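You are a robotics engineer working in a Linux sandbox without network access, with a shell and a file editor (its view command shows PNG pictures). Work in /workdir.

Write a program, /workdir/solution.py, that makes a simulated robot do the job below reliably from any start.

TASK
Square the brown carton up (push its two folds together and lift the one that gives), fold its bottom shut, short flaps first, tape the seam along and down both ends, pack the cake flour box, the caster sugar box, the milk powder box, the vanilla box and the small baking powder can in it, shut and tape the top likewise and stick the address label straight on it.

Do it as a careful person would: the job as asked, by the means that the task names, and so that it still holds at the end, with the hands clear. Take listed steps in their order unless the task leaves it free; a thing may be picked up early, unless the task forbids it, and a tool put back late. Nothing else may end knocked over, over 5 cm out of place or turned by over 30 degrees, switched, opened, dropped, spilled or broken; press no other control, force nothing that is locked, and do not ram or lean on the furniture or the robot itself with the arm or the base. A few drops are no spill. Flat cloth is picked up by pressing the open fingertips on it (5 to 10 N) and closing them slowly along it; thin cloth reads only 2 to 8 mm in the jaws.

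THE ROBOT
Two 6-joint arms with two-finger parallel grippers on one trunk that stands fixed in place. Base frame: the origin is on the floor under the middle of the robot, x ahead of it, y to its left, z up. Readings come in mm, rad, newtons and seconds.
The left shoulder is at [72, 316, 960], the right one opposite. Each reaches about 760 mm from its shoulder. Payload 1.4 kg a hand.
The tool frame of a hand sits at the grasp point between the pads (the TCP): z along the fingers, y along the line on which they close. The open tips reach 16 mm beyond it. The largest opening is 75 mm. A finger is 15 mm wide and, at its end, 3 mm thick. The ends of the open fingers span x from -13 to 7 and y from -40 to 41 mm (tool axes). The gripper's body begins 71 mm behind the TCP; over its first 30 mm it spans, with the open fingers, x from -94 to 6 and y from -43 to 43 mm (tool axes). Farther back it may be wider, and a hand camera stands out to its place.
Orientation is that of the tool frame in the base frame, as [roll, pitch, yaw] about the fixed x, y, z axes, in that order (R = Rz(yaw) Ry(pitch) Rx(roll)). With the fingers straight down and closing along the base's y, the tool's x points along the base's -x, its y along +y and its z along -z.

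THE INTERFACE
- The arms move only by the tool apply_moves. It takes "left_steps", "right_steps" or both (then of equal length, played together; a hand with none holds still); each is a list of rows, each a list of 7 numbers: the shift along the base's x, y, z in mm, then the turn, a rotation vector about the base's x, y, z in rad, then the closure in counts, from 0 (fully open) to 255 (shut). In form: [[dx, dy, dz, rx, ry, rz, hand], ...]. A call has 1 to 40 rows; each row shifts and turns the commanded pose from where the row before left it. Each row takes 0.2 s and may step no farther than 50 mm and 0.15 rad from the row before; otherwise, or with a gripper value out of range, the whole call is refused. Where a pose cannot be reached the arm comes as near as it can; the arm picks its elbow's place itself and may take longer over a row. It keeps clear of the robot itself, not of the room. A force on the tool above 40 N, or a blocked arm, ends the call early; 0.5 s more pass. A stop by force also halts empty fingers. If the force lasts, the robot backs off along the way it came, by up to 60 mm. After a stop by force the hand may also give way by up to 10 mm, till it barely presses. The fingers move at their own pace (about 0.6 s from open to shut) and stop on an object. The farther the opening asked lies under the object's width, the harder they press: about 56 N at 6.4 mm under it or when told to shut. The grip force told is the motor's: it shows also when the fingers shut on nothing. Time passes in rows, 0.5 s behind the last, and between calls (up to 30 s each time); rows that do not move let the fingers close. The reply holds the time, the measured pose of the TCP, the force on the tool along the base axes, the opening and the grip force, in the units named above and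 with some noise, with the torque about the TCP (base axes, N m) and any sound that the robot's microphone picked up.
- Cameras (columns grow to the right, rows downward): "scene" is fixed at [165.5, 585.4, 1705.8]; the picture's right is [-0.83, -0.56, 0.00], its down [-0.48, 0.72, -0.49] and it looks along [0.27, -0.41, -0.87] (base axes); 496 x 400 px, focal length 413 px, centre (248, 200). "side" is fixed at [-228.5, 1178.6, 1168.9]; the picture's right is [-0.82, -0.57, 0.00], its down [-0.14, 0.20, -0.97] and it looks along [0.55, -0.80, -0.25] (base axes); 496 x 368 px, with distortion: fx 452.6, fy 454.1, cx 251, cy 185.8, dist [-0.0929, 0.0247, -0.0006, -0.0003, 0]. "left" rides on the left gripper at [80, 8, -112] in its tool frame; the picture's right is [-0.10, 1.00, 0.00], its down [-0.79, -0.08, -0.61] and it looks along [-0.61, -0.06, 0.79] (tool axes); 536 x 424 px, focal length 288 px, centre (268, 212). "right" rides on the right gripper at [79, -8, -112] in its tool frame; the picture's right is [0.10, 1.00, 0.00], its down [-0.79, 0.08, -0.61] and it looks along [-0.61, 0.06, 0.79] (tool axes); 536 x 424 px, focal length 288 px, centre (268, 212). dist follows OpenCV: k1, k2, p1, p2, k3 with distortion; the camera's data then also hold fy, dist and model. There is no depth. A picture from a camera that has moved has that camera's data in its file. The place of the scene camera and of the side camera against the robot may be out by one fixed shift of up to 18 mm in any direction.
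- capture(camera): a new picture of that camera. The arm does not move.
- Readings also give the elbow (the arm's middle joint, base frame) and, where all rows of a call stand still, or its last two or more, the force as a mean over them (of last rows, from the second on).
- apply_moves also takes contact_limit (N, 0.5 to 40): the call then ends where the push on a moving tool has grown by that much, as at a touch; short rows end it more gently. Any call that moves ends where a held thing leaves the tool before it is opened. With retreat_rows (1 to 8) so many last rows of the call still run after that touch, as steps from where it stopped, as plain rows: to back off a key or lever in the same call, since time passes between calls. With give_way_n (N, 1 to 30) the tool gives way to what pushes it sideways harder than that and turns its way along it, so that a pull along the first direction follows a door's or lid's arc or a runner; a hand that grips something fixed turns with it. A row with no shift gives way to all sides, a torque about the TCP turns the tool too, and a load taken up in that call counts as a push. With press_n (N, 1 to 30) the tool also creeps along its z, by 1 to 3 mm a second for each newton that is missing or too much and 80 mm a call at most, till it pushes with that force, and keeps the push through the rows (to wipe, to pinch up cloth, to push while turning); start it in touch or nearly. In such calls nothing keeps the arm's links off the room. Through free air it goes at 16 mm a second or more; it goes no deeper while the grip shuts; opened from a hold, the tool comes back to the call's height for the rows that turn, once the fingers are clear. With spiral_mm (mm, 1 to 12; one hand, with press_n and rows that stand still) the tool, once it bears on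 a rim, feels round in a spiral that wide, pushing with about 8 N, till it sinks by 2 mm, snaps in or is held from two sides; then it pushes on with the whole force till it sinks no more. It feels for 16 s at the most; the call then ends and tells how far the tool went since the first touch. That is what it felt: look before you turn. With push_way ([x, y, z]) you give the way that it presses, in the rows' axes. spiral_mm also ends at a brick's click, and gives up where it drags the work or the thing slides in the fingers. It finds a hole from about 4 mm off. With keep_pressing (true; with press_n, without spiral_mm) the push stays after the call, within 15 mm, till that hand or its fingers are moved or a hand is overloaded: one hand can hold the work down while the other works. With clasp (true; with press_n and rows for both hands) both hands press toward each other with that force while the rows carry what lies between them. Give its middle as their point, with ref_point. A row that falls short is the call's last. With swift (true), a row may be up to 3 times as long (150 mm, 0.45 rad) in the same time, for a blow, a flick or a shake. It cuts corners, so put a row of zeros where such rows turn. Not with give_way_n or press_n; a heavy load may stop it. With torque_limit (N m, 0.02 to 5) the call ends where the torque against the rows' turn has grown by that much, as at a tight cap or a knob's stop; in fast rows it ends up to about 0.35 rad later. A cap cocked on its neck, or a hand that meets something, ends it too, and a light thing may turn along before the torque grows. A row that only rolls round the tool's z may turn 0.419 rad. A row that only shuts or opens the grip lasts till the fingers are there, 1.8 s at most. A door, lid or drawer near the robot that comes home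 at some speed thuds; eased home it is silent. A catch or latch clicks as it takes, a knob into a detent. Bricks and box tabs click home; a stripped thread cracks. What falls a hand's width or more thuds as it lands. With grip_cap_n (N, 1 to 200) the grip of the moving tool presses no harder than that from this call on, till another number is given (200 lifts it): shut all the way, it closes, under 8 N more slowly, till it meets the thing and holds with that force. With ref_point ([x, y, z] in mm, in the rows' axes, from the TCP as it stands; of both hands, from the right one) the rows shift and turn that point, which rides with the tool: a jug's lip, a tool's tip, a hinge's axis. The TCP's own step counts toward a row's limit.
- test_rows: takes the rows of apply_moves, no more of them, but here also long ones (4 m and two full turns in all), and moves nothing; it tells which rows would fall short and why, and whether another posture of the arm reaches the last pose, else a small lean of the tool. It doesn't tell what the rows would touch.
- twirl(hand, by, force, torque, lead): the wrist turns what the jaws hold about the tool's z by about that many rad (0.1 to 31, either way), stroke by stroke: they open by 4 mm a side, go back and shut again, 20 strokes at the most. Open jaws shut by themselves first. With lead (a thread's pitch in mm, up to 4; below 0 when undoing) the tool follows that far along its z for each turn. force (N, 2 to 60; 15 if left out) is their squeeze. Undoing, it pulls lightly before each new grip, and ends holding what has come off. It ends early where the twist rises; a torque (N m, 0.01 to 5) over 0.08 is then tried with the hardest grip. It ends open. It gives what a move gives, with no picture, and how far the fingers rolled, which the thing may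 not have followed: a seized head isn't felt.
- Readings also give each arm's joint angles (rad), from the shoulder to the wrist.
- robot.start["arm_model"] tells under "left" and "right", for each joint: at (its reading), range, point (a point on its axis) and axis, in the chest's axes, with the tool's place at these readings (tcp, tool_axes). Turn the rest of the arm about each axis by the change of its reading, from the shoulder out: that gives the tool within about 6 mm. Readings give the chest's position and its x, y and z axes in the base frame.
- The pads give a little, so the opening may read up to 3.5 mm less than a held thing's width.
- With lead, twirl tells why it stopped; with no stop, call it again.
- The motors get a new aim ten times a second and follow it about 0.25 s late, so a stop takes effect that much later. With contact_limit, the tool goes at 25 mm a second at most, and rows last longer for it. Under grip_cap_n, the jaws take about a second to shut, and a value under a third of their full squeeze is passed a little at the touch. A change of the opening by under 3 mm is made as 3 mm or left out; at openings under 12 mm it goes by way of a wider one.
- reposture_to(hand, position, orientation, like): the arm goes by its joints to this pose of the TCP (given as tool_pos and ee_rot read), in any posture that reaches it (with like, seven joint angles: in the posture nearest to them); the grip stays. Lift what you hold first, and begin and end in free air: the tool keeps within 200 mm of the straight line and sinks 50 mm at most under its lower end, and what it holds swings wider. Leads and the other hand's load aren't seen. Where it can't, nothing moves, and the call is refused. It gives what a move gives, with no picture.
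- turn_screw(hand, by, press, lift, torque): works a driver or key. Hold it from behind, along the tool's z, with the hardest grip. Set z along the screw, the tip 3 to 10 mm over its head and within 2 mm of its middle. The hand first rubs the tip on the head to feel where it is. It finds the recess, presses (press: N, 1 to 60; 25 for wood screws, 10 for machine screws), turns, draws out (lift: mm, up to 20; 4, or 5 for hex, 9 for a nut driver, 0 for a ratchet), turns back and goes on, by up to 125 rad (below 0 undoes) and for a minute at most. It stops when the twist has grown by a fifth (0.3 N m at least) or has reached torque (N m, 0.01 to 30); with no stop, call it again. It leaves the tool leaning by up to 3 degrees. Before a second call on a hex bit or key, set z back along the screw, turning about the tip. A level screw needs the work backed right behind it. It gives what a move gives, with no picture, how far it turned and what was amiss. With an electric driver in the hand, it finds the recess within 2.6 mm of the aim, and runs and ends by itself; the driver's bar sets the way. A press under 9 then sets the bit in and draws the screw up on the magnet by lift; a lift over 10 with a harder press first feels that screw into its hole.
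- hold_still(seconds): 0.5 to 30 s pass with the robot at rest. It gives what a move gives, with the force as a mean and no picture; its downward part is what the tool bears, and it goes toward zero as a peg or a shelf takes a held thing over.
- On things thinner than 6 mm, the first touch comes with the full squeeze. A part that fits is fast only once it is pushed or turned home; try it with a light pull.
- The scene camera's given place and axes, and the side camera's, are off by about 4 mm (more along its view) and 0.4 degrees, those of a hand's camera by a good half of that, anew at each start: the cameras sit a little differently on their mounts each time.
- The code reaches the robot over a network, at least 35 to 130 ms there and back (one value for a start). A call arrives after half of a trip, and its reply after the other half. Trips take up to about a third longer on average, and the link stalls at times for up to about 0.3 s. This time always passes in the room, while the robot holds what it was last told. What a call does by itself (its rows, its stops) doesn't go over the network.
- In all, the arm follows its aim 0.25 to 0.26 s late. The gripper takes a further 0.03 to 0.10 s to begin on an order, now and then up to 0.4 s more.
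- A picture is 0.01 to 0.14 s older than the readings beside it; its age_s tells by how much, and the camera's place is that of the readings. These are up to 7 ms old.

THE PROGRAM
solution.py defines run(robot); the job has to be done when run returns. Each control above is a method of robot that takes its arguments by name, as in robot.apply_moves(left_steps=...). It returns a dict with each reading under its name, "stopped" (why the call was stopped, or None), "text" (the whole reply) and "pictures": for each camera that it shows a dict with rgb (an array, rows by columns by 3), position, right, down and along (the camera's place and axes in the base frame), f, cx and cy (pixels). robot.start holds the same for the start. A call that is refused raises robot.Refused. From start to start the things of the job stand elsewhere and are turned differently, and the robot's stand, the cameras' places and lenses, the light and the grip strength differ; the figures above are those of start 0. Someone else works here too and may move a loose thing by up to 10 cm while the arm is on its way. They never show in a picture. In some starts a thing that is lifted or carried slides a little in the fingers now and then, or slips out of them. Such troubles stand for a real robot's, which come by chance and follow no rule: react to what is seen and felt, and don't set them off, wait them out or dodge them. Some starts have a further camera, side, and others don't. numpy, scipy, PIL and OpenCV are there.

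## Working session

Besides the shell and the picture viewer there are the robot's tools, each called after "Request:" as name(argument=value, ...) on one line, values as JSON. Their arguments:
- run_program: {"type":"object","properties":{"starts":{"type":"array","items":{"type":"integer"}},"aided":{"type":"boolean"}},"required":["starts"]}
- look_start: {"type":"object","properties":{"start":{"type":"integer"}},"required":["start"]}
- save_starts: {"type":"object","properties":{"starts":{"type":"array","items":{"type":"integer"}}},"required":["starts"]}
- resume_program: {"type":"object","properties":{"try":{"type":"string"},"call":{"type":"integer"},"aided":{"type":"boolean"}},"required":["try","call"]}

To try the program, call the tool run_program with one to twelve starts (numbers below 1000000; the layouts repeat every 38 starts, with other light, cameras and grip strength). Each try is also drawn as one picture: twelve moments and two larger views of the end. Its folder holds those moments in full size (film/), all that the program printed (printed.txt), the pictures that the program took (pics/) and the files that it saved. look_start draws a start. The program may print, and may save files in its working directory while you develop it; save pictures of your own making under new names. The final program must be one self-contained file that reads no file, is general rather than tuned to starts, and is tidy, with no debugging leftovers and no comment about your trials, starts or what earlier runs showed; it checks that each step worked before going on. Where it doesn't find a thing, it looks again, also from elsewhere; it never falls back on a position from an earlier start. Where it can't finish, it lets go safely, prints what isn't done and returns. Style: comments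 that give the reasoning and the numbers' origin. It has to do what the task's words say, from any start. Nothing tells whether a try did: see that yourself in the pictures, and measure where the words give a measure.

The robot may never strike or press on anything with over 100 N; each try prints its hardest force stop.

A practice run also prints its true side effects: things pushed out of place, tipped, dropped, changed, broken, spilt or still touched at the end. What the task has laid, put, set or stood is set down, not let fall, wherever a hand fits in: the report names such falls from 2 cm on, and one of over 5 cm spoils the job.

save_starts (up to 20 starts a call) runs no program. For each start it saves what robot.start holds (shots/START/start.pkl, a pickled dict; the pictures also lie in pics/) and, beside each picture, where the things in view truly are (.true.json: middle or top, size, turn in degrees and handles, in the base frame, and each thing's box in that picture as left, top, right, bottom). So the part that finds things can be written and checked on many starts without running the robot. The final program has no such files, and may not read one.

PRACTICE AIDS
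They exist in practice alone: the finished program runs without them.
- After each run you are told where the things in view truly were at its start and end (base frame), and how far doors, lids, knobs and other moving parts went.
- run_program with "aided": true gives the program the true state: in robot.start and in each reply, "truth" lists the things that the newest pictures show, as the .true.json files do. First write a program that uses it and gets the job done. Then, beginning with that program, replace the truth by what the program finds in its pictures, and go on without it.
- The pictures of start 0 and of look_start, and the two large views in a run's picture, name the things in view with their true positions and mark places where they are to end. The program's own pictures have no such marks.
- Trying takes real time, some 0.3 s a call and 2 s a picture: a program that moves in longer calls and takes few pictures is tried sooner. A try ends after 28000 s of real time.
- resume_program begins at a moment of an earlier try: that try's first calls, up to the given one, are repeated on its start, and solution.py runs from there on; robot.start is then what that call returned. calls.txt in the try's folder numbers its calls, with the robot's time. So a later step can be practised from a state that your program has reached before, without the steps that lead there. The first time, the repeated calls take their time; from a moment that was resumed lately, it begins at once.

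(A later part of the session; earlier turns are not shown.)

```bash
cd /workdir; cat ex.py
```

```text
from dev import *
def square(r,C,u,along=-25,wr=7):
    v=cross(Z,u); C=C+along*u; A=C+110*v; Cc=C-260*v; yaw=np.degrees(np.arctan2(u[1],u[0]))
    R={h:rot(u,-s*35)@pointing(33,yaw,0) for h,s in SIDE.items()}
    w={LEFT:0,RIGHT:wr}
    tip={h:vec(7,-s*(3+w[h]/2),16) for h,s in SIDE.items()}
    hz={h:(w[h]+6)*np.sin(np.radians(35)) for h in SIDE}
    at=lambda h,p:(p-R[h]@tip[h],R[h])
    now=lambda h:r.arm[h].point(tip[h])
    def go(a,b,**k): r.follow({LEFT:[at(LEFT,a)],RIGHT:[at(RIGHT,b)]},**k)
    def push(F,d=v):
        for h,s in SIDE.items(): r.arm[h].push,r.arm[h].touch=-s*F*d,tip[h]
    def tell(t): print(t,now(LEFT),now(RIGHT),'d',round(np.linalg.norm(now(LEFT)-now(RIGHT)),1),'F',r.arm[RIGHT].force,'wall',wall(peek(r)))
    for h in SIDE: r.arm[h].grip=jaws(w[h])
    a,c=A+hz[LEFT]*Z,Cc+hz[RIGHT]*Z
    r.swing({LEFT:at(LEFT,a+9*v+90*Z),RIGHT:at(RIGHT,c-14*v+90*Z)})
    go(a+9*v+18*Z,c-14*v+18*Z,speed=80,wait=1); r.settle(*SIDE,tries=2)
    go(a+9*v-4*Z,c-14*v-4*Z,speed=40,wait=1); tell('touch')
    a=now(LEFT); c[2]=now(RIGHT)[2]; span=lambda:np.linalg.norm(now(LEFT)-now(RIGHT))
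    r.line(RIGHT,*at(RIGHT,c-14*v+2*Z),speed=30,wait=1); r.settle(RIGHT,within=1,tries=2); tell('hover')
    c=c+v*((a-c)@v-370)
    for k in range(3):
        r.line(RIGHT,*at(RIGHT,c+8*v+(2+2*k)*Z),speed=30,wait=1); tell('meet')
        if span()<374: break
    a,z=now(LEFT),c[2]; c=now(RIGHT); c[2]=z
    push(4); go(a-3*Z,c-3*Z,wait=1); tell('push')
    assert 365<span()<375
    push(9); go(a-3*Z,c-2*Z,wait=1); tell('push')
    assert 365<span()<375
    span0=span(); a,c=now(LEFT),now(RIGHT); v=unit((a-c)*[1,1,0]); B=c+150*v-5.2*Z
    def corner(t): t=np.radians(t); return B+150*(-v*np.cos(t)+Z*np.sin(t))
    last=2
    for th,F in ((4,15),(9,20),(24,16),(45,6),(70,3),(100,3)):
        push(F,unit(a-corner(th)))
        ts=np.linspace(last,th,2+int((th-last)/12))[1:]; last=th
        r.follow({LEFT:[at(LEFT,a-2*Z)]*len(ts),RIGHT:[at(RIGHT,corner(t)) for t in ts]},speed=60,wait=1); tell('th%d'%th)
        if th<=24: assert span()>span0-20
        if th==24: assert span()<span0-4
    return dict(a=a,B=B,v=v,u=cross(v,Z),R=R,tip=tip)

def gun_truth(r,cams=('scene','right')):
    g=peek(r,cams)['red tape gun']; return vec(*g['centre']),rot(Z,g['yaw'])
def grasp_pose(G,flip,beta=0,ga=-72):
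    o,Rg=G; a,b,c=Rg.T
    return o+Rg@vec(ga,-17,0),frame(-c*np.cos(np.radians(beta))+a*np.sin(np.radians(beta)),y=-b if flip else b)
def take(r,P,w=50):
    r.arm[RIGHT].grip=jaws(w)
    r.swing({RIGHT:(P[0]+90*Z,P[1])},speed=220); r.line(RIGHT,P[0]+30*Z,wait=1); r.settle(RIGHT,tries=2)
    r.line(RIGHT,P[0],speed=80,wait=1); r.grip({RIGHT:SHUT},wait=5); show(r,RIGHT,'gripped')
def pivot(G,deg):
    o,Rg=G; c=o+Rg@vec(34,7.5,0); Q=rot(Z,deg); return c+Q@(o-c),Q@Rg
def regrasp(r):
    G=gun_truth(r); take(r,grasp_pose(G,0,10))
    turn=next(d for d in range(-30,-90,-2) if r.arm[RIGHT].room(grasp_pose(pivot(G,d),1))>.1); print('turn',turn)
    r.follow({RIGHT:[grasp_pose(pivot(G,d),0,10) for d in np.linspace(0,turn,8)[1:]]},speed=100,wait=1); show(r,RIGHT,'pivoted')
    r.grip({RIGHT:jaws(50)}); r.shift(RIGHT,90*Z)
    G2=gun_truth(r); print(G2[0],pivot(G,turn)[0],np.degrees(rotvec(G2[1])))
    P=grasp_pose(G2,1); take(r,P)
    p,R=r.arm[RIGHT].pose(); G2=gun_truth(r,('scene',))
    return R.T@(G2[0]-p),R.T@G2[1]
SH=vec(16,11,0)
def gun_tool(hold,roller,az,psi):
    t=rot(Z,az)@X; a=-Z*np.cos(np.radians(psi))-t*np.sin(np.radians(psi)); b=-t*np.cos(np.radians(psi))+Z*np.sin(np.radians(psi))
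    Rg=np.column_stack([a,b,cross(a,b)]); R=Rg@hold[1].T
    return roller-Rg@vec(141,-50,0)-R@hold[0],R
def leaning(h,along,lean,tilt):
    u=cross(along,Z); yaw=np.degrees(np.arctan2(u[1],u[0]))
    return rot(along,-tilt)@rot(u,-SIDE[h]*lean)@pointing(0,yaw)
def tip_at(p,R,tip=vec(-3,0,16)): return p-R@tip,R
def overfold(r,c,goal=138):
    v=c.R[:,0]*[1,1,0]; v=unit(v); B=c.wall(FRONT)[0]-110*v; B[2]=743.5
    top=lambda t:B+150*(-v*np.cos(np.radians(t))+Z*np.sin(np.radians(t)))+3.5*Z+70*v
    R=leaning(LEFT,v,18,12); L=r.arm[LEFT]; tip=vec(7,3,16)
    L.push=0*Z; p,R0=L.aim
    r.follow({LEFT:[(p+20*v+10*Z,R0),(p+70*v+170*Z,R0),tip_at(top(c.skew)+30*Z,R,tip)]},wait=1); r.settle(LEFT,tries=1)
    r.line(LEFT,*tip_at(top(c.skew)-6*Z,R,tip),speed=50,wait=1); c=carton_truth(r,c,tag='on top'); print(L.point(tip),top(c.skew),L.force)
    r.arm[RIGHT].push=0*Z; r.follow({RIGHT:[(r.arm[RIGHT].aim[0]+d,r.arm[RIGHT].aim[1]) for d in (-25*v,-70*v+40*Z)]}); c=carton_truth(r,c,tag='right off')
    last=c.skew
    for th,dz in ((115,-6),(goal,-5),(115,-3),(95,0)):
        r.follow({LEFT:[tip_at(top(t)+dz*Z,R,tip) for t in np.linspace(last,th,4)[1:]]},speed=70,wait=1); last=th
        if th==goal: r.link.hold_still(seconds=12)
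        c=carton_truth(r,c,tag='th%d'%th); print(L.point(tip),L.force)
    r.shift(LEFT,40*Z,wait=2); return carton_truth(r,c,tag='free')
CT={h:vec(-3,-SIDE[h]*3,16) for h in SIDE}
def clasp_poses(G,along,tilt,gap,lean=38):
    return {h:tip_at(G+SIDE[h]*(113.5+gap)*along,leaning(h,along,lean,tilt),CT[h]) for h in SIDE}
def both(r,poses,**k): return r.follow({h:[P[h] for P in poses] for h in SIDE},**k)
def tips(r): return [r.arm[h].point(CT[h]) for h in SIDE]
def clasp(r,G,along,tilt,top,F=5):
    for h in SIDE: r.arm[h].grip=SHUT
    r.swing(clasp_poses(G*[1,1,0]+top*Z,along,tilt/2,35),speed=200)
    both(r,[clasp_poses(G,along,tilt,22)],wait=1); r.settle(*SIDE,tries=1)
    both(r,[clasp_poses(G,along,tilt,-8)],speed=40,wait=1); a,b=tips(r); print('meet',a,b,(a-b)@along)
    for h in SIDE: r.arm[h].push=-SIDE[h]*F*along
    both(r,[clasp_poses(G,along,tilt,-4)],speed=40,wait=2); a,b=tips(r); print('clasp',a,b,(a-b)@along,r.arm[LEFT].force,r.arm[RIGHT].force)
def short_flaps(r,c,end,deep,frm=0,holds=(0,)):
    along=unit(c.R[:,0]*[1,1,0]); near=-cross(along,Z)
    def P(phi,gap=0):
        o={}
        for h in SIDE:
            way,n=c.flap(end,h,phi); d=c.wall(h)[2]
            p=c.hinge(end,h)+56*way+(3.5+gap)*n+d*np.sign(d@near)*20
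            o[h]=tip_at(p,leaning(h,along,np.interp(phi,(0,90,150,170),(36,24,2,-8)),np.interp(phi,(45,120),(22,10))),CT[h])
        return o
    r.travel(P(frm,22)); r.settle(*SIDE,tries=1)
    for hold in holds:
        both(r,[P(f) for f in np.linspace(frm,deep,9)],speed=90,wait=2); d=carton_truth(r,c,tag='deep%d'%deep); print(tips(r))
        if hold: r.link.hold_still(seconds=hold)
        frm=80
        both(r,[P(f) for f in np.linspace(deep,frm,5)[1:]]+[P(frm,30)],speed=90,wait=2); d=carton_truth(r,d,tag='rest after %d'%hold)
    return d
def long_flaps(r,c,end,deep=92,frm=0,steps=(30,60),holds=(0,)):
    along=unit(c.R[:,0]*[1,1,0]); out=cross(along,Z)
    near,far=(FRONT,BACK) if c.R[:,1]@out>0 else (BACK,FRONT)
    def P(phi,gap=0):
        o={}
        for h,w,tip,tilt in ((RIGHT,near,vec(-13,3,16),np.interp(phi,(0,90),(45,20))),(LEFT,far,vec(7,-3,16),0)):
            way,n=c.flap(end,w,phi)
            p=c.hinge(end,w)+55*way+(3.5+gap)*n+SIDE[h]*np.interp(phi,(30,80),(4,20))*along
            o[h]=tip_at(p,leaning(h,along,40,tilt),tip)
        return o
    r.travel(P(frm,20)); r.settle(*SIDE,tries=1); last=frm
    for hold in holds:
        for to in (*steps,deep):
            both(r,[P(f) for f in np.linspace(last,to,4)],speed=70,wait=2); last=to; d=carton_truth(r,c,tag='long%d'%to); print(tips(r),r.arm[LEFT].force,r.arm[RIGHT].force)
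            assert d.flaps[end,near]>to/3
        if hold: r.link.hold_still(seconds=hold)
        last=55; steps=()
        both(r,[P(f) for f in np.linspace(deep,last,5)[1:]]+[P(last,30)],speed=90,wait=2); d=carton_truth(r,d,tag='rest after %d'%hold)
    return d
SOLE=vec(-57,0,-17)
def sole_pose(p,along,h=LEFT,tilt=0):
    way=-SIDE[h]*along; a=np.radians(37)
    return tip_at(p,rot(along,-tilt)@frame(way*np.sin(a)-Z*np.cos(a),x=way),SOLE)
def flap_touch(c,end,w,h,phi,gap=0,off=0,r0=55):
    along=unit(c.R[:,0]*[1,1,0]); out=cross(along,Z); far=c.wall(w)[1]@out>0
    way,n=c.flap(end,w,phi); p=c.hinge(end,w)+r0*way+(3.5+gap)*n+SIDE[h]*off*along
    if far: return tip_at(p,leaning(h,along,np.interp(phi,(0,90),(62,42)),4),vec(7,-SIDE[h]*3,16))
    return tip_at(p,leaning(h,along,35,np.interp(phi,(0,90),(38,10))),vec(-13,-SIDE[h]*3,16))
def lifted(P,z): return P[0]+[0,0,1]*(z-P[0]),P[1]
def cam_pose(c,end,w,h,phi,off,lean,up=0,slope=35,d=20):
    along=unit(c.R[:,0]*[1,1,0]); out=cross(along,Z); far=c.wall(w)[1]@out>0; s=SIDE[h]
    A,B=(vec(7,s*3,16),vec(7,s*25,-64)) if far else (vec(-13,s*3,16),vec(-103,s*25,-52))
    if lean<0: A,B=A*[1,-1,1],B*[1,-1,1]
    e=leaning(h,along,lean,0)@(B-A); now=np.degrees(np.arctan2(e[2],e@out))
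    R=leaning(h,along,lean,((180-slope) if far else slope)-now); e=R@(B-A); e=e/np.hypot(e[2],e@out)
    way,n=c.flap(end,w,phi); edge=c.hinge(end,w)+75*way+3.5*n+s*off*along
    flat=e-(e@along)*along
    tip=edge-d*(e@along)*along-d*(flat if flat@n<0 else way)
    return tip_at(tip+up*Z,R,A)
class Long:
    def __init__(s,c,end):
        s.c,s.end=c,end; s.along=unit(c.R[:,0]*[1,1,0]); s.out=cross(s.along,Z); s.top=c.p+50.5*Z
        s.near,s.far=(FRONT,BACK) if c.R[:,1]@s.out>0 else (BACK,FRONT)
    def S(s,dz,d=0): return sole_pose(s.top+24*s.out+dz*Z-d*s.along,s.along,RIGHT,np.interp(dz,(10,100),(0,18)))
    def N(s,phi,up=0,off=82): return cam_pose(s.c,s.end,s.near,LEFT,phi,off,np.interp(phi,(60,90),(48,20)),up,np.interp(phi,(60,90),(35,70)))
    def F(s,phi,up=0,off=50): return cam_pose(s.c,s.end,s.far,RIGHT,phi,off,40,up,np.interp(phi,(50,90),(35,50)))
def long3(r,c,end):
    g=Long(c,end); S,N,F=g.S,g.N,g.F
    def tell(t):
        d=carton_truth(r,c,tag=t); print('   F',r.arm[LEFT].force,r.arm[RIGHT].force,'err',*[a.pose()[0]-a.aim[0] for a in r.arm.values()]); return d
    r.travel({RIGHT:S(100),LEFT:N(0,35)})
    r.follow({RIGHT:[S(50)],LEFT:[N(0,15)]},wait=1); r.settle(*SIDE,tries=2)
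    r.line(RIGHT,*S(-6),speed=60,wait=1); r.arm[RIGHT].touch=SOLE
    r.line(RIGHT,*S(-12),-4.5*Z,speed=60,wait=2); tell('sole')
    r.follow({LEFT:[N(0,-3),(*N(12,-4),-3*Z),N(28,-4)]},speed=50,wait=2); assert tell('near28').flaps[end,g.near]>8
    r.follow({LEFT:[N(f,-3) for f in (40,52)]},speed=60,wait=2); tell('near52')
    r.follow({RIGHT:[(*S(10,10),0*Z),S(60,40),S(100,80)],LEFT:[N(f,-3) for f in (54,64,75)]},speed=80,wait=1); tell('out')
    r.follow({LEFT:[N(85,-3),(*N(90,-4),-10*Z)]},speed=60,wait=2); c=g.c=tell('near90'); assert c.flaps[end,g.near]>70
    r.arm[RIGHT].touch=vec(-3,0,16)
    r.travel({RIGHT:F(0,40)}); r.line(RIGHT,*F(0,15),wait=1); r.settle(RIGHT,tries=1)
    r.follow({RIGHT:[F(0,-3),(*F(12,-4),-3*Z),F(28,-4),F(50,-3)]},speed=60,wait=2); tell('far50')
    r.follow({RIGHT:[F(f,-3) for f in (65,80,92)]},speed=60,wait=2); c=tell('far90'); r.link.capture(camera='side')
    r.follow({RIGHT:[F(80),(*F(60),0*Z),F(45),F(40,35)]},speed=80); r.follow({LEFT:[N(80),(*N(60),0*Z),N(45),N(40,35)]},speed=80,wait=2)
    return tell('rest')
def pinch_pose(c,key,h,lean,off,depth=16,bend=0):
    way,n=c.flap(*key); s=SIDE[h]; along=c.R[:,0]*np.sign(c.R[1,0])
    p=c.hinge(*key)+(75-depth)*way+1.75*n+off*along
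    way=way*np.cos(np.radians(bend))+n*np.sin(np.radians(bend)); l=np.radians(lean)
    return p,frame(-way*np.cos(l)-s*along*np.sin(l),x=s*along*np.cos(l)-way*np.sin(l))
def moved(c,Q,about,by=0*Z): return Carton(about+Q@(c.p-about)+by,Q@c.R,c.skew,c.flaps)
def corners(c): return np.array([c.hinge(e,w)+k*75*c.flap(e,w)[0]+3.5*c.wall(w)[1]+s*c.wall(w)[3]/2*c.wall(w)[2] for e in (BOTTOM,TOP) for w in WALLS for s in (1,-1) for k in (0,1)])
def resting(c,gap=0): return moved(c,np.eye(3),0*Z,(740+gap-corners(c)[:,2].min())*Z)
def stand_plan(c,goal,az,h=LEFT,lean=34,off=-20,bend=22,drag=50):
    along=unit(c.R[:,0]*[1,1,0]); key=(BOTTOM,BACK); az0=np.degrees(np.arctan2(along[1],along[0])); cs=[]; al=rot(Z,az)@X
    goal=vec(*goal,0)-drag/2*al
    for th,t,gap in ((0,0,0),(bend/2,0,0),(bend,0,0),(38,0,2),(55,.15,10),(72,.5,18),(90,1,22),(90,1,3)):
        cs.append(resting(Carton(c.p+t*(goal-c.p),rot(Z,t*(az-az0))@rot(along,th)@c.R,c.skew,c.flaps),gap))
    return cs,[pinch_pose(d,key,h,lean,off,bend=b) for d,b in zip(cs,[bend,bend/2]+[0]*9)]
def stand(r,c,goal,az,h=LEFT,drag=50,**k):
    cs,P=stand_plan(c,goal,az,h,drag=drag,**k); a=r.arm[h]; back=-c.R[:,2]; al=cs[-1].R[:,0]
    a.grip=jaws(44); r.travel({h:(P[0][0]+55*back,P[0][1])}); r.line(h,P[0][0]+42*back,wait=1); r.settle(h,tries=1)
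    r.line(h,*P[0],speed=70,wait=1); carton_truth(r,c,tag='in')
    a.grip=SHUT; r.follow({h:[(P[0][0]+z*Z,P[0][1]) for z in (0,4,10,16)]+P[1:3]},speed=80,wait=1); carton_truth(r,cs[2],tag='pinched'); print(cs[2].p,a.width)
    r.follow({h:P[3:-1]},speed=100,wait=2); carton_truth(r,cs[-2],tag='high'); print(cs[-2].p,a.width)
    p,R=P[-1]; H=cs[-1].hinge(BOTTOM,BACK); Q=rot(al,-9); p2,R2=H+Q@(p-H),Q@R
    r.line(h,p2,R2,speed=40,wait=1); carton_truth(r,cs[-1],tag='down')
    r.line(h,p2+drag*al,R2,speed=50,wait=1); carton_truth(r,cs[-1],tag='dragged')
    r.line(h,p+drag*al-4*Z,R,speed=40,wait=1); carton_truth(r,cs[-1],tag='level')
    r.grip({h:jaws(40)},wait=3); r.shift(h,-55*a.aim[1][:,2]); return carton_truth(r,cs[-1],tag='free')
def end_pinch(c,key,h,phi,lean,bulk,off=96,r0=55):
    way,n=c.flap(*key,phi); s=SIDE[h]; along=c.R[:,0]*np.sign(c.R[1,0]); l=np.radians(lean)
    return c.hinge(*key)+r0*way+1.75*n+s*off*along,frame(-way*np.cos(l)-s*along*np.sin(l),x=bulk*(s*along*np.cos(l)-way*np.sin(l)))
def flat_cam(c,end,w,phi,off,lean,slope,d,h=LEFT):
    along=unit(c.R[:,0]*[1,1,0]); out=cross(along,Z); way,n=c.flap(end,w,phi); R=leaning(h,along,lean,90-slope)
    up=-out*np.cos(np.radians(slope))+Z*np.sin(np.radians(slope))
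    return tip_at(c.hinge(end,w)+75*way+3.5*n+SIDE[h]*off*along-d*(up if up@n<0 else way),R,vec(7,0,16))
def long4(r,c,end,hold=6):
    g=Long(c,end); al,out=g.along,g.out; L,Rr=r.arm[LEFT],r.arm[RIGHT]
    def tell(t):
        d=carton_truth(r,c,tag=t); print('   F',L.force,Rr.force,'err',*[a.pose()[0]-a.aim[0] for a in r.arm.values()]); return d
    H=lambda dz,tilt=12:tip_at(g.top-40*out+dz*Z,leaning(RIGHT,al,0,tilt))
    def F(f,dz=0,F=0):
        p,R=flat_cam(c,end,g.far,f,70,42,np.interp(f,(48,70,90),(32,48,62)),np.interp(f,(0,40,70),(18,30,22))); return p+dz*Z,R,-F*(Z+.2*out*(f<60))
    def N(f,dz=0,F=0):
        p,R=cam_pose(c,end,g.near,RIGHT,f,15,15,dz,np.interp(f,(48,90),(40,62)),np.interp(f,(0,40,70),(18,30,22))); return p,R,-F*(Z-.35*out*(f<60))
    Rr.grip=OPEN; L.grip=SHUT; L.touch=vec(7,0,0)
    r.travel({RIGHT:H(40),LEFT:F(0,28)}); r.follow({RIGHT:[H(25)],LEFT:[F(0,14)]},wait=1); r.settle(*SIDE,tries=2)
    r.follow({RIGHT:[(*H(-18),-2*Z)],LEFT:[F(0,-3)]},speed=60,wait=1); tell('held')
    r.follow({LEFT:[F(4,-3,4),F(14,-3,8),F(28,-3,8)]},speed=30,wait=1); assert tell('far28').flaps[end,g.far]>12
    r.follow({LEFT:[F(40,-3,7),F(52,-3,6)]},speed=50,wait=1); tell('far52')
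    r.follow({RIGHT:[(*H(30),0*Z),H(100,30)],LEFT:[F(58,-3,6),F(75,-3,6)]},speed=100)
    r.follow({LEFT:[F(90,-3,12)]},speed=60,wait=1); c=tell('far90'); g=Long(c,end)
    Rr.grip=SHUT; r.travel({RIGHT:N(0,26)}); r.line(RIGHT,*N(0,14),wait=1); r.settle(RIGHT,tries=1)
    r.follow({RIGHT:[N(0,-3),N(4,-3,4),N(14,-3,8),N(28,-3,8)]},speed=30,wait=1); assert tell('near28').flaps[end,g.near]>12
    r.follow({RIGHT:[N(40,-3,7),N(52,-3,6),N(70,-3,6),N(90,-3,9)]},speed=50,wait=1); c=tell('near90')
    r.link.hold_still(seconds=hold); tell('set')
    r.follow({RIGHT:[N(75,0,3),N(55),N(45,30)],LEFT:[F(75,0,3),F(55),F(45,30)]},speed=80,wait=1)
    return tell('rest')
```

```bash
cd /workdir; cat dev.py; cat src/a_base.py src/b_robot.py
```

```text
import sys,pickle,os,glob,time,copy
import numpy as np
np.set_printoptions(precision=1,suppress=True,linewidth=170)
import sol
from sol import *
KNOWN=('clock','left_','right_','chest','left joints allow','right joints allow')
class Link:
    def __init__(s,robot,n=0): s.r=robot; s.start=robot.start; s.n=n; s.truth={}; s.clock=robot.start.get('clock',0)
    def __getattr__(s,name):
        f=getattr(s.r,name)
        def call(**kw):
            r=f(**kw); s.n+=1; s.clock=r.get('clock',s.clock)
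            if r.get('truth'): s.truth={t['name']:t for t in r['truth']}
            if name!='capture':
                x=[l for l in r['text'].split('\n') if not l.startswith(KNOWN)]
                if x: print('   !',s.n,name,' | '.join(x)[:230])
            return r
        return call
def begin(robot,frm=None,tag=None):
    sys.stdout=open('log.txt','w',buffering=1)
    if frm is None:
        r=Robot(Link(robot)); furnish(r); return r,{}
    d=sorted(glob.glob(f'/workdir/runs/{frm}*'))[-1]
    n,arms,st=pickle.load(open(f'{d}/ck_{tag}.pkl','rb'))
    L=Link(robot,n); r=Robot.__new__(Robot); r.link=L; r.arm=arms; r.reading=robot.start
    for h,a in arms.items():
        for k,val in Arm(h,pickle.load(open('/workdir/shots/0/start.pkl','rb'))).__dict__.items(): a.__dict__.setdefault(k,val)
        if isinstance(a.push,tuple): a.push,a.touch=a.push
        if h+'_tool_pos' in robot.start:
            old=a.read_pose[0]; a.read(robot.start)
            if np.linalg.norm(old-a.read_pose[0])>2: print('RESUME MISMATCH',h,old,a.read_pose[0])
            assert np.linalg.norm(old-a.read_pose[0])<8
    r.room=Room(); furnish(r)
    if 'c' in st: r.room.things['carton']=st['c'].boxes()
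    return r,st
def ck(r,tag,st=None):
    r.grip({h:a.grip for h,a in r.arm.items()},wait=1)
    pickle.dump((r.link.n,r.arm,st or {}),open(f'ck_{tag}.pkl','wb')); print('== CK',tag,'call',r.link.n,'t',r.link.clock)
def show(r,h,tag=''):
    a=r.arm[h]; p,R=a.pose()
    print(f"{tag} {h[0]} p={p} err={p-a.aim[0]} rot={np.degrees(rotvec(R@a.aim[1].T))} F={a.force} w={a.width}")
def state(r,tag='',cams=('scene',)):
    T={}
    for c in cams: r.link.capture(camera=c); T.update(r.link.truth)
    c=T.get('brown carton',{}); ins=T.get('brown carton inside',{})
    print(tag,f'#{r.link.n} carton',c.get('centre'),c.get('yaw'),c.get('tilt'),'in',ins.get('top'),' '.join(''.join(w[0] for w in n.split()[2:])+'=%g'%t['now'] for n,t in sorted(T.items()) if 'now' in t))
    return T

_look=Robot.look
def look(self,hand,*a,**k):
    v=_look(self,hand,*a,**k); v.truth=dict(getattr(self.link,'truth',{})); v.tool=self.arm[hand].pose(); v.n=getattr(self.link,'n',0)
    pickle.dump(v,open(f'view_{v.n:04d}.pkl','wb')); return v
Robot.look=look

_send=Robot.send
def send(self,rows,**k):
    ok=_send(self,rows,**k)
    with open('lag.pkl','ab') as f:
        for h in rows:
            a=self.arm[h]; pickle.dump((h,a.q,joints_for(h,*a.command)[0],a.force,a.twist),f)
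    return ok
Robot.send=send

def wall(T):
    for n in ('left wall','right wall'):
        if 'brown carton '+n in T: return T['brown carton '+n]['now']
    if 'brown carton back wall' in T: return 180-T['brown carton back wall']['now']
def peek(r,cams=('scene',)):
    T={}
    for c in cams: r.link.capture(camera=c); T.update(r.link.truth)
    return T

SHIFT=vec(16,11,0)
def carton_truth(r,guess,cams=('scene',),tag=''):
    T=peek(r,cams); obs=[]
    c=copy.deepcopy(guess); w=wall(T)
    if w is not None: c.skew=w
    for n,t in T.items():
        k=n.split()
        if n.endswith('flap'): key=(TOP if k[3]=='top' else BOTTOM,k[2]); c.flaps[key]=t['now']; obs.append((key,vec(*t['pivot'])-SHIFT))
    def res(x):
        d=Carton(x[:3],turned(x[3:6])@guess.R,c.skew); o=[d.hinge(*k)+1.75*d.wall(k[1])[1]-p for k,p in obs]
        f=d.wall(FRONT)[0]-1.75*d.R[:,1]
        if 'brown carton' in T: o.append(f-vec(*T['brown carton']['centre'])+SHIFT)
        if 'brown carton inside' in T: o.append(f+76.5*d.R[:,1]-44.5*d.R[:,2]-vec(*T['brown carton inside']['top'])+SHIFT)
        return np.r_[np.ravel(o),x[3:6]*.5]
    s=least_squares(res,np.r_[guess.p,0,0,0]); c.p,c.R=s.x[:3],turned(s.x[3:6])@guess.R
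    print(tag,f'#{r.link.n} p',c.p,'along az %.0f el %.0f'%(np.degrees(np.arctan2(c.R[1,0],c.R[0,0])),np.degrees(np.arcsin(c.R[2,0]))),'top pitch %.0f'%np.degrees(np.arctan2(c.R[2,2],c.R[:,2]@cross(c.R[:,0],Z))),'skew',c.skew if w is not None else '?',' '.join(f"{'t' if k[0]>0 else 'b'}{k[1][0]}={c.flaps[k]:.0f}" for k,_ in obs if abs(c.flaps[k])>1),'res %.1f/%d'%(np.abs(s.fun).max(),len(obs)))
    r.room.things['carton']=c.boxes()
    return c

def gun_boxes(o,Rg): return [Box(o+Rg@vec(*p),Rg,s) for p,s in (((-90,-17,0),(126,22,28)),((34,7.5,3),(104,104,58)),((115,-38,0),(78,48,56)))]
def furnish(r,n=36):
    import truth; T=truth.truth(n); th=r.room.things
    for k,t in T.items():
        if k.endswith(('box','can')): th[k]=[Box(vec(*t['centre'])-SHIFT,rot(Z,t['yaw']),t['size'])]
    l=T['address label']; p,R=vec(*l['centre'])-SHIFT,rot(Z,l['yaw']); G=R@rot(Z,90)
    th['feeder']=[Box(p*[1,1,0]+784*Z+18*G[:,0],G,(155,120,80))]
    th['gun']=gun_boxes(p*[1,1,0]+G@vec(89,147,777),G)
    th['leaflet']=[Box((760,70,850),np.eye(3),(200,420,220))]
from itertools import product

import cv2
import numpy as np
from scipy.optimize import least_squares
from scipy.sparse.csgraph import dijkstra
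from scipy.spatial.distance import cdist
from scipy.spatial.transform import Rotation

# ----------------------------------------------------------------------------------------------
# Geometry. Lengths in mm; a pose is (point, rotation matrix) in the base frame.
# ----------------------------------------------------------------------------------------------
X, Y, Z = np.eye(3)
LEFT, RIGHT = "left", "right"
SIDE = {LEFT: 1, RIGHT: -1}
OTHER = {LEFT: RIGHT, RIGHT: LEFT}


class Trouble(Exception):
    """A step could not be brought about; the message says which."""


def vec(*values):
    return np.array(values, float)


def unit(v):
    return np.asarray(v, float) / np.linalg.norm(v)


def turned(rotvec):
    return cv2.Rodrigues(np.asarray(rotvec, float))[0]


def rot(axis, degrees):
    return turned(unit(axis) * np.radians(degrees))


def rotvec(R):
    return Rotation.from_matrix(R).as_rotvec()


def cross(a, b):
    return vec(a[1] * b[2] - a[2] * b[1], a[2] * b[0] - a[0] * b[2], a[0] * b[1] - a[1] * b[0])


def frame(z, x=None, y=None):
    """Axes with z as given, and x (or y) as near to the given direction as it can be."""
    z = unit(z)
    if y is None:
        y = cross(z, x)
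    x = unit(cross(y, z))
    return np.column_stack([x, cross(z, x), z])


# ----------------------------------------------------------------------------------------------
# The arms. robot.start["arm_model"], turned back to all joints at zero, gives these figures.
# ----------------------------------------------------------------------------------------------
JOINT_RANGE = np.array([[-2.583, 3.019], [-1.536, 2.059], [0.035, 3.054],
                        [-1.536, 1.536], [0.035, 3.107], [-2.059, 2.059]])
UPPER_ARM, FOREARM, FOREARM_KINK, WRIST_LINK = 264.0, np.hypot(245, 60), np.arctan2(60, 245), 74.0
WRIST_TO_TCP = vec(44, 0, 166.3)
JOINT_LEVER = vec(400, 400, 330, 230, 170, 110)    # about how far a radian of each joint moves the hand


def chain(hand, q):
    """Tool pose at joint angles q, and a point on each joint's axis with that axis."""
    s = SIDE[hand]
    out, across = vec(np.cos(q[0]), -s * np.sin(q[0]), 0), vec(s * np.sin(q[0]), np.cos(q[0]), 0)

    def leaning(angle):
        return out * np.sin(angle) + Z * np.cos(angle)

    foot = vec(60, 300 * s, 960)
    shoulder = foot + 20 * out
    elbow = shoulder + UPPER_ARM * leaning(q[1])
    knuckle = elbow + FOREARM * leaning(q[1] + q[2] - FOREARM_KINK)
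    link, normal = leaning(q[1] + q[2] + q[3]), leaning(q[1] + q[2] + q[3] + np.pi / 2)
    wrist = knuckle + WRIST_LINK * link
    z = link * np.sin(q[4]) - s * across * np.cos(q[4])
    x = normal * np.cos(q[5]) - s * cross(z, normal) * np.sin(q[5])
    R = np.column_stack([x, cross(z, x), z])
    points = np.array([foot, shoulder, elbow, knuckle, wrist, wrist])
    axes = np.array([-s * Z, across, across, across, -s * normal, -s * z])
    return wrist + R @ WRIST_TO_TCP, R, points, axes


def pose_at(hand, q):
    return chain(hand, q)[:2]


def joints_for(hand, p, R):
    """Joint angles for a tool pose, and the room (rad) left to the nearest limit; < 0: no reach."""
    s = SIDE[hand]
    wrist = p - R @ WRIST_TO_TCP - vec(60, 300 * s, 960)
    azimuth = np.arctan2(wrist[1], wrist[0])
    out = vec(np.cos(azimuth), np.sin(azimuth), 0)
    z = R[:, 2]
    pitch = np.arctan2(z @ out, z[2])
    if pitch < -1:
        pitch += 2 * np.pi
    normal = out * np.cos(pitch) - Z * np.sin(pitch)
    r, h = wrist @ out - 20 - WRIST_LINK * np.sin(pitch), wrist[2] - WRIST_LINK * np.cos(pitch)
    span = np.hypot(r, h)
    bend = np.arccos(np.clip((span ** 2 - UPPER_ARM ** 2 - FOREARM ** 2) / (2 * UPPER_ARM * FOREARM), -1, 1))
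    q2 = np.arctan2(r, h) - np.arctan2(FOREARM * np.sin(bend), UPPER_ARM + FOREARM * np.cos(bend))
    q3 = bend + FOREARM_KINK
    q = vec(-s * azimuth, q2, q3, pitch - q2 - q3, np.arccos(np.clip(-s * (z @ cross(Z, out)), -1, 1)),
            -s * np.arctan2(-(R[:, 1] @ normal), R[:, 0] @ normal))
    # The last 8 mm before the arm is stretched straight count as out of reach.
    room = min((q - JOINT_RANGE[:, 0]).min(), (JOINT_RANGE[:, 1] - q).min(), (UPPER_ARM + FOREARM - 8 - span) / 100)
    return q, room


def torques(hand, q, force, at):
    """Joint torques (N m) from a force (N) at a point given in tool axes."""
    p, R, points, axes = chain(hand, q)
    return np.einsum("ij,ij->i", np.cross((p + R @ at - points) / 1000, force), axes)


def own_weight(hand, q):
    """Joint torques (N m) from the links' weight; the masses (kg) are those usual for such an arm."""
    p, R, points, axes = chain(hand, q)
    links = [(1.24, (points[1] + points[2]) / 2), (0.85, (points[2] + points[3]) / 2),
             (0.46, 0.2 * points[3] + 0.8 * points[4]), (0.35, points[4] + 35 * R[:, 2]),
             (0.70, p + R @ vec(-40, 0, -85))]
    total = np.zeros(6)
    for k, (mass, centre) in enumerate(links):
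        lever = (centre - points[:k + 2]) / 1000
        total[:k + 2] += 9.81 * mass * (lever[:, 0] * axes[:k + 2, 1] - lever[:, 1] * axes[:k + 2, 0])
    return total


class View:
    """A picture with the pose of its camera (axes: right, down, along)."""

    def __init__(self, picture):
        self.rgb = np.ascontiguousarray(picture["rgb"])
        self.p = vec(*picture["position"])
        self.R = Rotation.from_matrix(np.array([picture["right"], picture["down"], picture["along"]]).T).as_matrix()
        self.f = picture["f"]
        # Pixel centres lie at whole numbers here, half a pixel off the camera's own count.
        self.centre = vec(picture["cx"], picture["cy"]) - 0.5
        self.free = np.ones(self.rgb.shape[:2], bool)
        self.hand = None

    def project(self, points):
        local = (np.asarray(points) - self.p) @ self.R
        return self.centre + self.f * local[..., :2] / np.maximum(local[..., 2:], 1.0)

    def rays(self, pixels):
        flat = (np.asarray(pixels, float) - self.centre) / self.f
        return np.concatenate([flat, np.ones(flat.shape[:-1] + (1,))], -1) @ self.R.T

    def on_level(self, pixels, z):
        rays = self.rays(pixels)
        return self.p + rays * ((z - self.p[2]) / np.minimum(rays[..., 2:], -1e-3))
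# ----------------------------------------------------------------------------------------------
# Moving the soft arms to true poses.
# ----------------------------------------------------------------------------------------------
# A joint comes to rest this far behind its command (measured on free moves, rad).
FRICTION_LAG = np.radians([0.35, 0.75, 0.9, 0.85, 0.8, 0.65])
# Motor torque for each radian of lag (N m), from the lag under known loads.
STIFFNESS = vec(80, 80, 80, 20, 10, 10)
# Give of the gears between a motor and its link (rad for each N m), from bundle-adjusted pictures.
GEAR_GIVE = np.radians([0.04, 0.04, 0.04, 0.35, 0.8, 0.5])
OPEN, SHUT = 0, 255


def jaws(width):
    """The closure in counts for an opening in mm."""
    return int(round(255 * (1 - np.clip(width, 0, 75) / 75)))


class Arm:
    """What is known of one arm: how its true joints differ from the read ones, and its command."""

    def __init__(self, hand, reading):
        self.hand = hand
        self.offset = np.zeros(6)    # true minus read joint angles, found from pictures
        self.give = GEAR_GIVE.copy()
        self.mount = np.zeros(6)     # error of the camera's stated place (mm) and turn (rad), tool axes
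        self.bias = np.zeros(6)      # lag that friction and load don't explain, learnt while moving
        self.way = np.zeros(6)       # the direction in which each joint moved last
        self.load = (0.0, np.zeros(3))    # weight (N) in the hand and its centre in tool axes
        self.held = None             # its shape, as balls in tool axes
        self.push = np.zeros(3)      # force (N) that it is to exert
        self.touch = vec(-3, 0, 16)  # the point, in tool axes, with which it does so
        self.grip = jaws(reading[hand + "_grip_width"])
        self.read(reading)
        self.command = self.read_pose
        self.aim = self.pose()

    def read(self, reading):
        h = self.hand
        self.read_pose = (vec(*reading[h + "_tool_pos"]), Rotation.from_euler("xyz", reading[h + "_ee_rot"]).as_matrix())
        self.q = joints_for(h, *self.read_pose)[0]
        self.force = vec(*reading.get(h + "_mean force", reading[h + "_contact_force"]))
        self.twist = vec(*reading[h + "_torque"])
        self.width = reading[h + "_grip_width"]

    def load_torque(self, q):
        return torques(self.hand, q, -self.load[0] * Z, self.load[1]) - torques(self.hand, q, self.push, self.touch)

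    def true_minus_read(self, q):
        return self.offset + self.give * (own_weight(self.hand, q) + self.load_torque(q))

    def pose(self):
        """The true pose of the tool."""
        return pose_at(self.hand, self.q + self.true_minus_read(self.q))

    def point(self, in_tool):
        p, R = self.pose()
        return p + R @ in_tool

    def reading_for(self, pose):
        """The joint readings at which the tool truly has this pose."""
        q = joints_for(self.hand, *pose)[0]
        return q - self.true_minus_read(q)

    def room(self, pose):
        return joints_for(self.hand, *pose_at(self.hand, self.reading_for(pose)))[1]

    def balls(self, q=None):
        return arm_balls(self.hand, joints_for(self.hand, *self.aim)[0] if q is None else q, self.width, self.held)

    def command_for(self, q):
        return q + self.bias + self.way * FRICTION_LAG - self.load_torque(q) / STIFFNESS

    def row_to(self, command):
        (p0, R0), (p1, R1) = self.command, command
        self.command = command
        return [*map(float, p1 - p0), *map(float, rotvec(R1 @ R0.T)), self.grip]


def between(a, b, t):
    return a[0] + (b[0] - a[0]) * t, turned(rotvec(b[1] @ a[1].T) * t) @ a[1]


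def distance(a, b):
    return max(np.linalg.norm(a[0] - b[0]), 250 * np.linalg.norm(rotvec(a[1] @ b[1].T)))


def spaced(way, count=None):
    """Evenly spaced postures along a way through joint space, some 30 mm apart unless a count is given."""
    gone = np.r_[0, np.cumsum(np.linalg.norm(np.diff(way, axis=0) * JOINT_LEVER, axis=1) + 1e-6)]
    at = np.linspace(0, gone[-1], 1 + (count or int(gone[-1] / 30) + 1))[1:]
    return np.column_stack([np.interp(at, gone, joint) for joint in np.transpose(way)])


class Robot:
    """Both arms, moved along true poses."""

    def __init__(self, link):
        self.link = link
        self.arm = {hand: Arm(hand, link.start) for hand in SIDE}
        self.reading = link.start
        self.room = Room()

    def send(self, rows, **options):
        """Play rows for one hand or both; False if a force stopped them."""
        count = len(next(iter(rows.values())))
        for first in range(0, count, 40):
            steps = {hand + "_steps": r[first:first + 40] for hand, r in rows.items()}
            self.reading = self.link.apply_moves(**steps, **options)
            for arm in self.arm.values():
                arm.read(self.reading)
            if self.reading["stopped"]:
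                for hand in rows:
                    arm = self.arm[hand]
                    arm.command, arm.aim = arm.read_pose, arm.pose()
                return False
        return True

    def follow(self, paths, speed=150.0, wait=0, **options):
        """Lead the hands through their lists of poses (of equal length) in straight lines.

        A pose may have a third item: the force that the hand is to exert there. speed is in mm/s;
        a radian of turn counts as 250 mm. wait rows stand still at the end.
        """
        poses = {hand: [] for hand in paths}
        last = {hand: (*self.arm[hand].aim, self.arm[hand].push) for hand in paths}
        for step in zip(*paths.values()):
            far = max(distance(pose, last[hand]) for hand, pose in zip(paths, step))
            count = max(1, int(np.ceil(far / min(0.2 * speed, 32.0) - 0.1)))
            for hand, pose in zip(paths, step):
                before, push = last[hand][2], pose[2] if len(pose) > 2 else last[hand][2]
                poses[hand] += [(*between(last[hand], pose, t), before + (push - before) * t)
                                for t in np.arange(1, count + 1) / count]
                last[hand] = (*pose[:2], push)
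        for hand in paths:
            for pose in poses[hand]:
                if self.arm[hand].room(pose[:2]) < -0.03:
                    raise Trouble(f"the {hand} arm cannot reach {np.round(pose[0])}")
        commands = {}
        for hand in paths:
            arm = self.arm[hand]
            turning_point = arm.reading_for(arm.aim)
            commands[hand] = []
            for p, R, push in poses[hand] + poses[hand][-1:] * wait:
                arm.aim, arm.push = (p, R), push
                q = arm.reading_for(arm.aim)
                # The allowance for friction swings over as a joint turns back, within 0.4 degrees.
                arm.way = np.clip(arm.way + (q - turning_point) / 0.0035, -1, 1)
                turning_point = q
                commands[hand].append(pose_at(hand, np.clip(arm.command_for(q), *(JOINT_RANGE + [0.01, -0.01]).T)))
        return self.play(commands, **options)

    def play(self, commands, **options):
        """Send commanded poses as rows, splitting steps over the limits of 50 mm and 0.15 rad."""
        rows = {hand: [] for hand in commands}
        for step in zip(*commands.values()):
            starts = [self.arm[hand].command for hand in commands]
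            parts = int(max(max(np.linalg.norm(b[0] - a[0]) / 49, np.linalg.norm(rotvec(b[1] @ a[1].T)) / 0.148)
                            for a, b in zip(starts, step))) + 1
            for hand, a, b in zip(commands, starts, step):
                rows[hand] += [self.arm[hand].row_to(between(a, b, (k + 1) / parts)) for k in range(parts)]
        return self.send(rows, **options)

    def line(self, hand, p=None, R=None, push=None, **options):
        arm = self.arm[hand]
        pose = [now if new is None else new for new, now in zip((p, R, push), (*arm.aim, arm.push))]
        return self.follow({hand: [pose]}, **options)

    def shift(self, hand, by, **options):
        return self.line(hand, self.arm[hand].aim[0] + by, **options)

    def arc(self, hand, pose, start=None, count=6):
        """Poses on the way that turns all joints evenly, which stays within their ranges."""
        q0, q1 = (joints_for(hand, *end[:2])[0] for end in (start or self.arm[hand].aim, pose))
        return [pose_at(hand, q0 + (q1 - q0) * k / count) for k in range(1, count)] + [pose]

    def swing(self, goals, **options):
        return self.follow({hand: self.arc(hand, pose) for hand, pose in goals.items()}, **options)

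    def travel(self, goals, speed=220.0, **options):
        """Take hands to their goals by free ways: together if they stay apart, else one after the other."""
        if len(goals) == 2:
            ways = {hand: self.room.route(self.arm[hand], goal, None) for hand, goal in goals.items()}
            count = max(len(spaced(way)) for way in ways.values())
            ways = {hand: spaced(way, count) for hand, way in ways.items()}
            apart = [apartness(self.arm[LEFT].balls(a), self.arm[RIGHT].balls(b)) for a, b in zip(ways[LEFT], ways[RIGHT])]
            if min(apart) >= min(35, apart[0] - 2, apart[-1] - 2):
                return self.follow({hand: [pose_at(hand, q) for q in way] for hand, way in ways.items()}, speed, **options)
        # The hand whose goal lies farther from the other hand goes first.
        for hand in sorted(goals, key=lambda h: -apartness(self.arm[h].balls(joints_for(h, *goals[h][:2])[0]), self.arm[OTHER[h]].balls())):
            way = spaced(self.room.route(self.arm[hand], goals[hand], self.arm[OTHER[hand]].balls()))
            self.follow({hand: [pose_at(hand, q) for q in way]}, speed, **options)

    def settle(self, *hands, within=1.5, tries=3):
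        """In free air: nudge the joints that friction has left off their aim."""
        for _ in range(tries):
            commands = {}
            for hand in hands:
                arm = self.arm[hand]
                p, R = arm.pose()
                if max(np.linalg.norm(p - arm.aim[0]), 120 * np.linalg.norm(rotvec(R @ arm.aim[1].T))) < within:
                    continue
                q = arm.reading_for(arm.aim)
                error = q - arm.q
                off = np.abs(error) > np.radians([0.1, 0.12, 0.12, 0.25, 0.25, 0.4])
                onward = off & (error * arm.way > 0)
                arm.bias = np.clip(arm.bias + np.where(onward, 0.9 * error, 0.4 * error * off), -0.06, 0.06)
                arm.way = np.where(off & ~onward, 0.8 * np.sign(error), arm.way)
                commands[hand] = [pose_at(hand, arm.command_for(q))] * 2
            if not commands:
                return
            self.play(commands)

    def grip(self, closures, wait=2, **options):
        for hand, closure in closures.items():
            self.arm[hand].grip = closure
        return self.play({hand: [self.arm[hand].command] * wait for hand in closures}, **options)

    def look(self, hand):
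        """A picture from a hand's camera, placed by the arm's true pose."""
        arm = self.arm[hand]
        view = View(self.link.capture(camera=hand)["pictures"][hand])
        p, R = arm.read_pose
        view.hand, view.q, view.torque = hand, arm.q, own_weight(hand, arm.q) + arm.load_torque(arm.q)
        view.on_tool = R.T @ (view.p - p), R.T @ view.R
        view.free = clear_of_fingers(view.rgb.shape[:2], arm.width)
        place(view, arm)
        return view


def place(view, arm, play=0.0):
    """Set a hand picture's pose from its joint readings; play is an extra turn of each joint."""
    p, R = pose_at(view.hand, view.q + arm.offset + arm.give * view.torque + play)
    view.p = p + R @ (view.on_tool[0] + arm.mount[:3])
    view.R = R @ turned(arm.mount[3:]) @ view.on_tool[1]


def clear_of_fingers(shape, width):
    """Where a hand's picture is not hidden by its own gripper (outlines read off such pictures)."""
    hidden = np.zeros(shape, np.uint8)
    hidden[295:] = 1
    inward = 2.0 * (75 - width) / 2
    for side in (-1, 1):
        outline = [(76 - inward, 156), (58 - inward, 172), (58 - 1.3 * inward, 300), (250 - 2.2 * inward, 300)]
        cv2.fillConvexPoly(hidden, np.int32([(268 + side * u, v) for u, v in outline]), 1)
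    return hidden == 0
```

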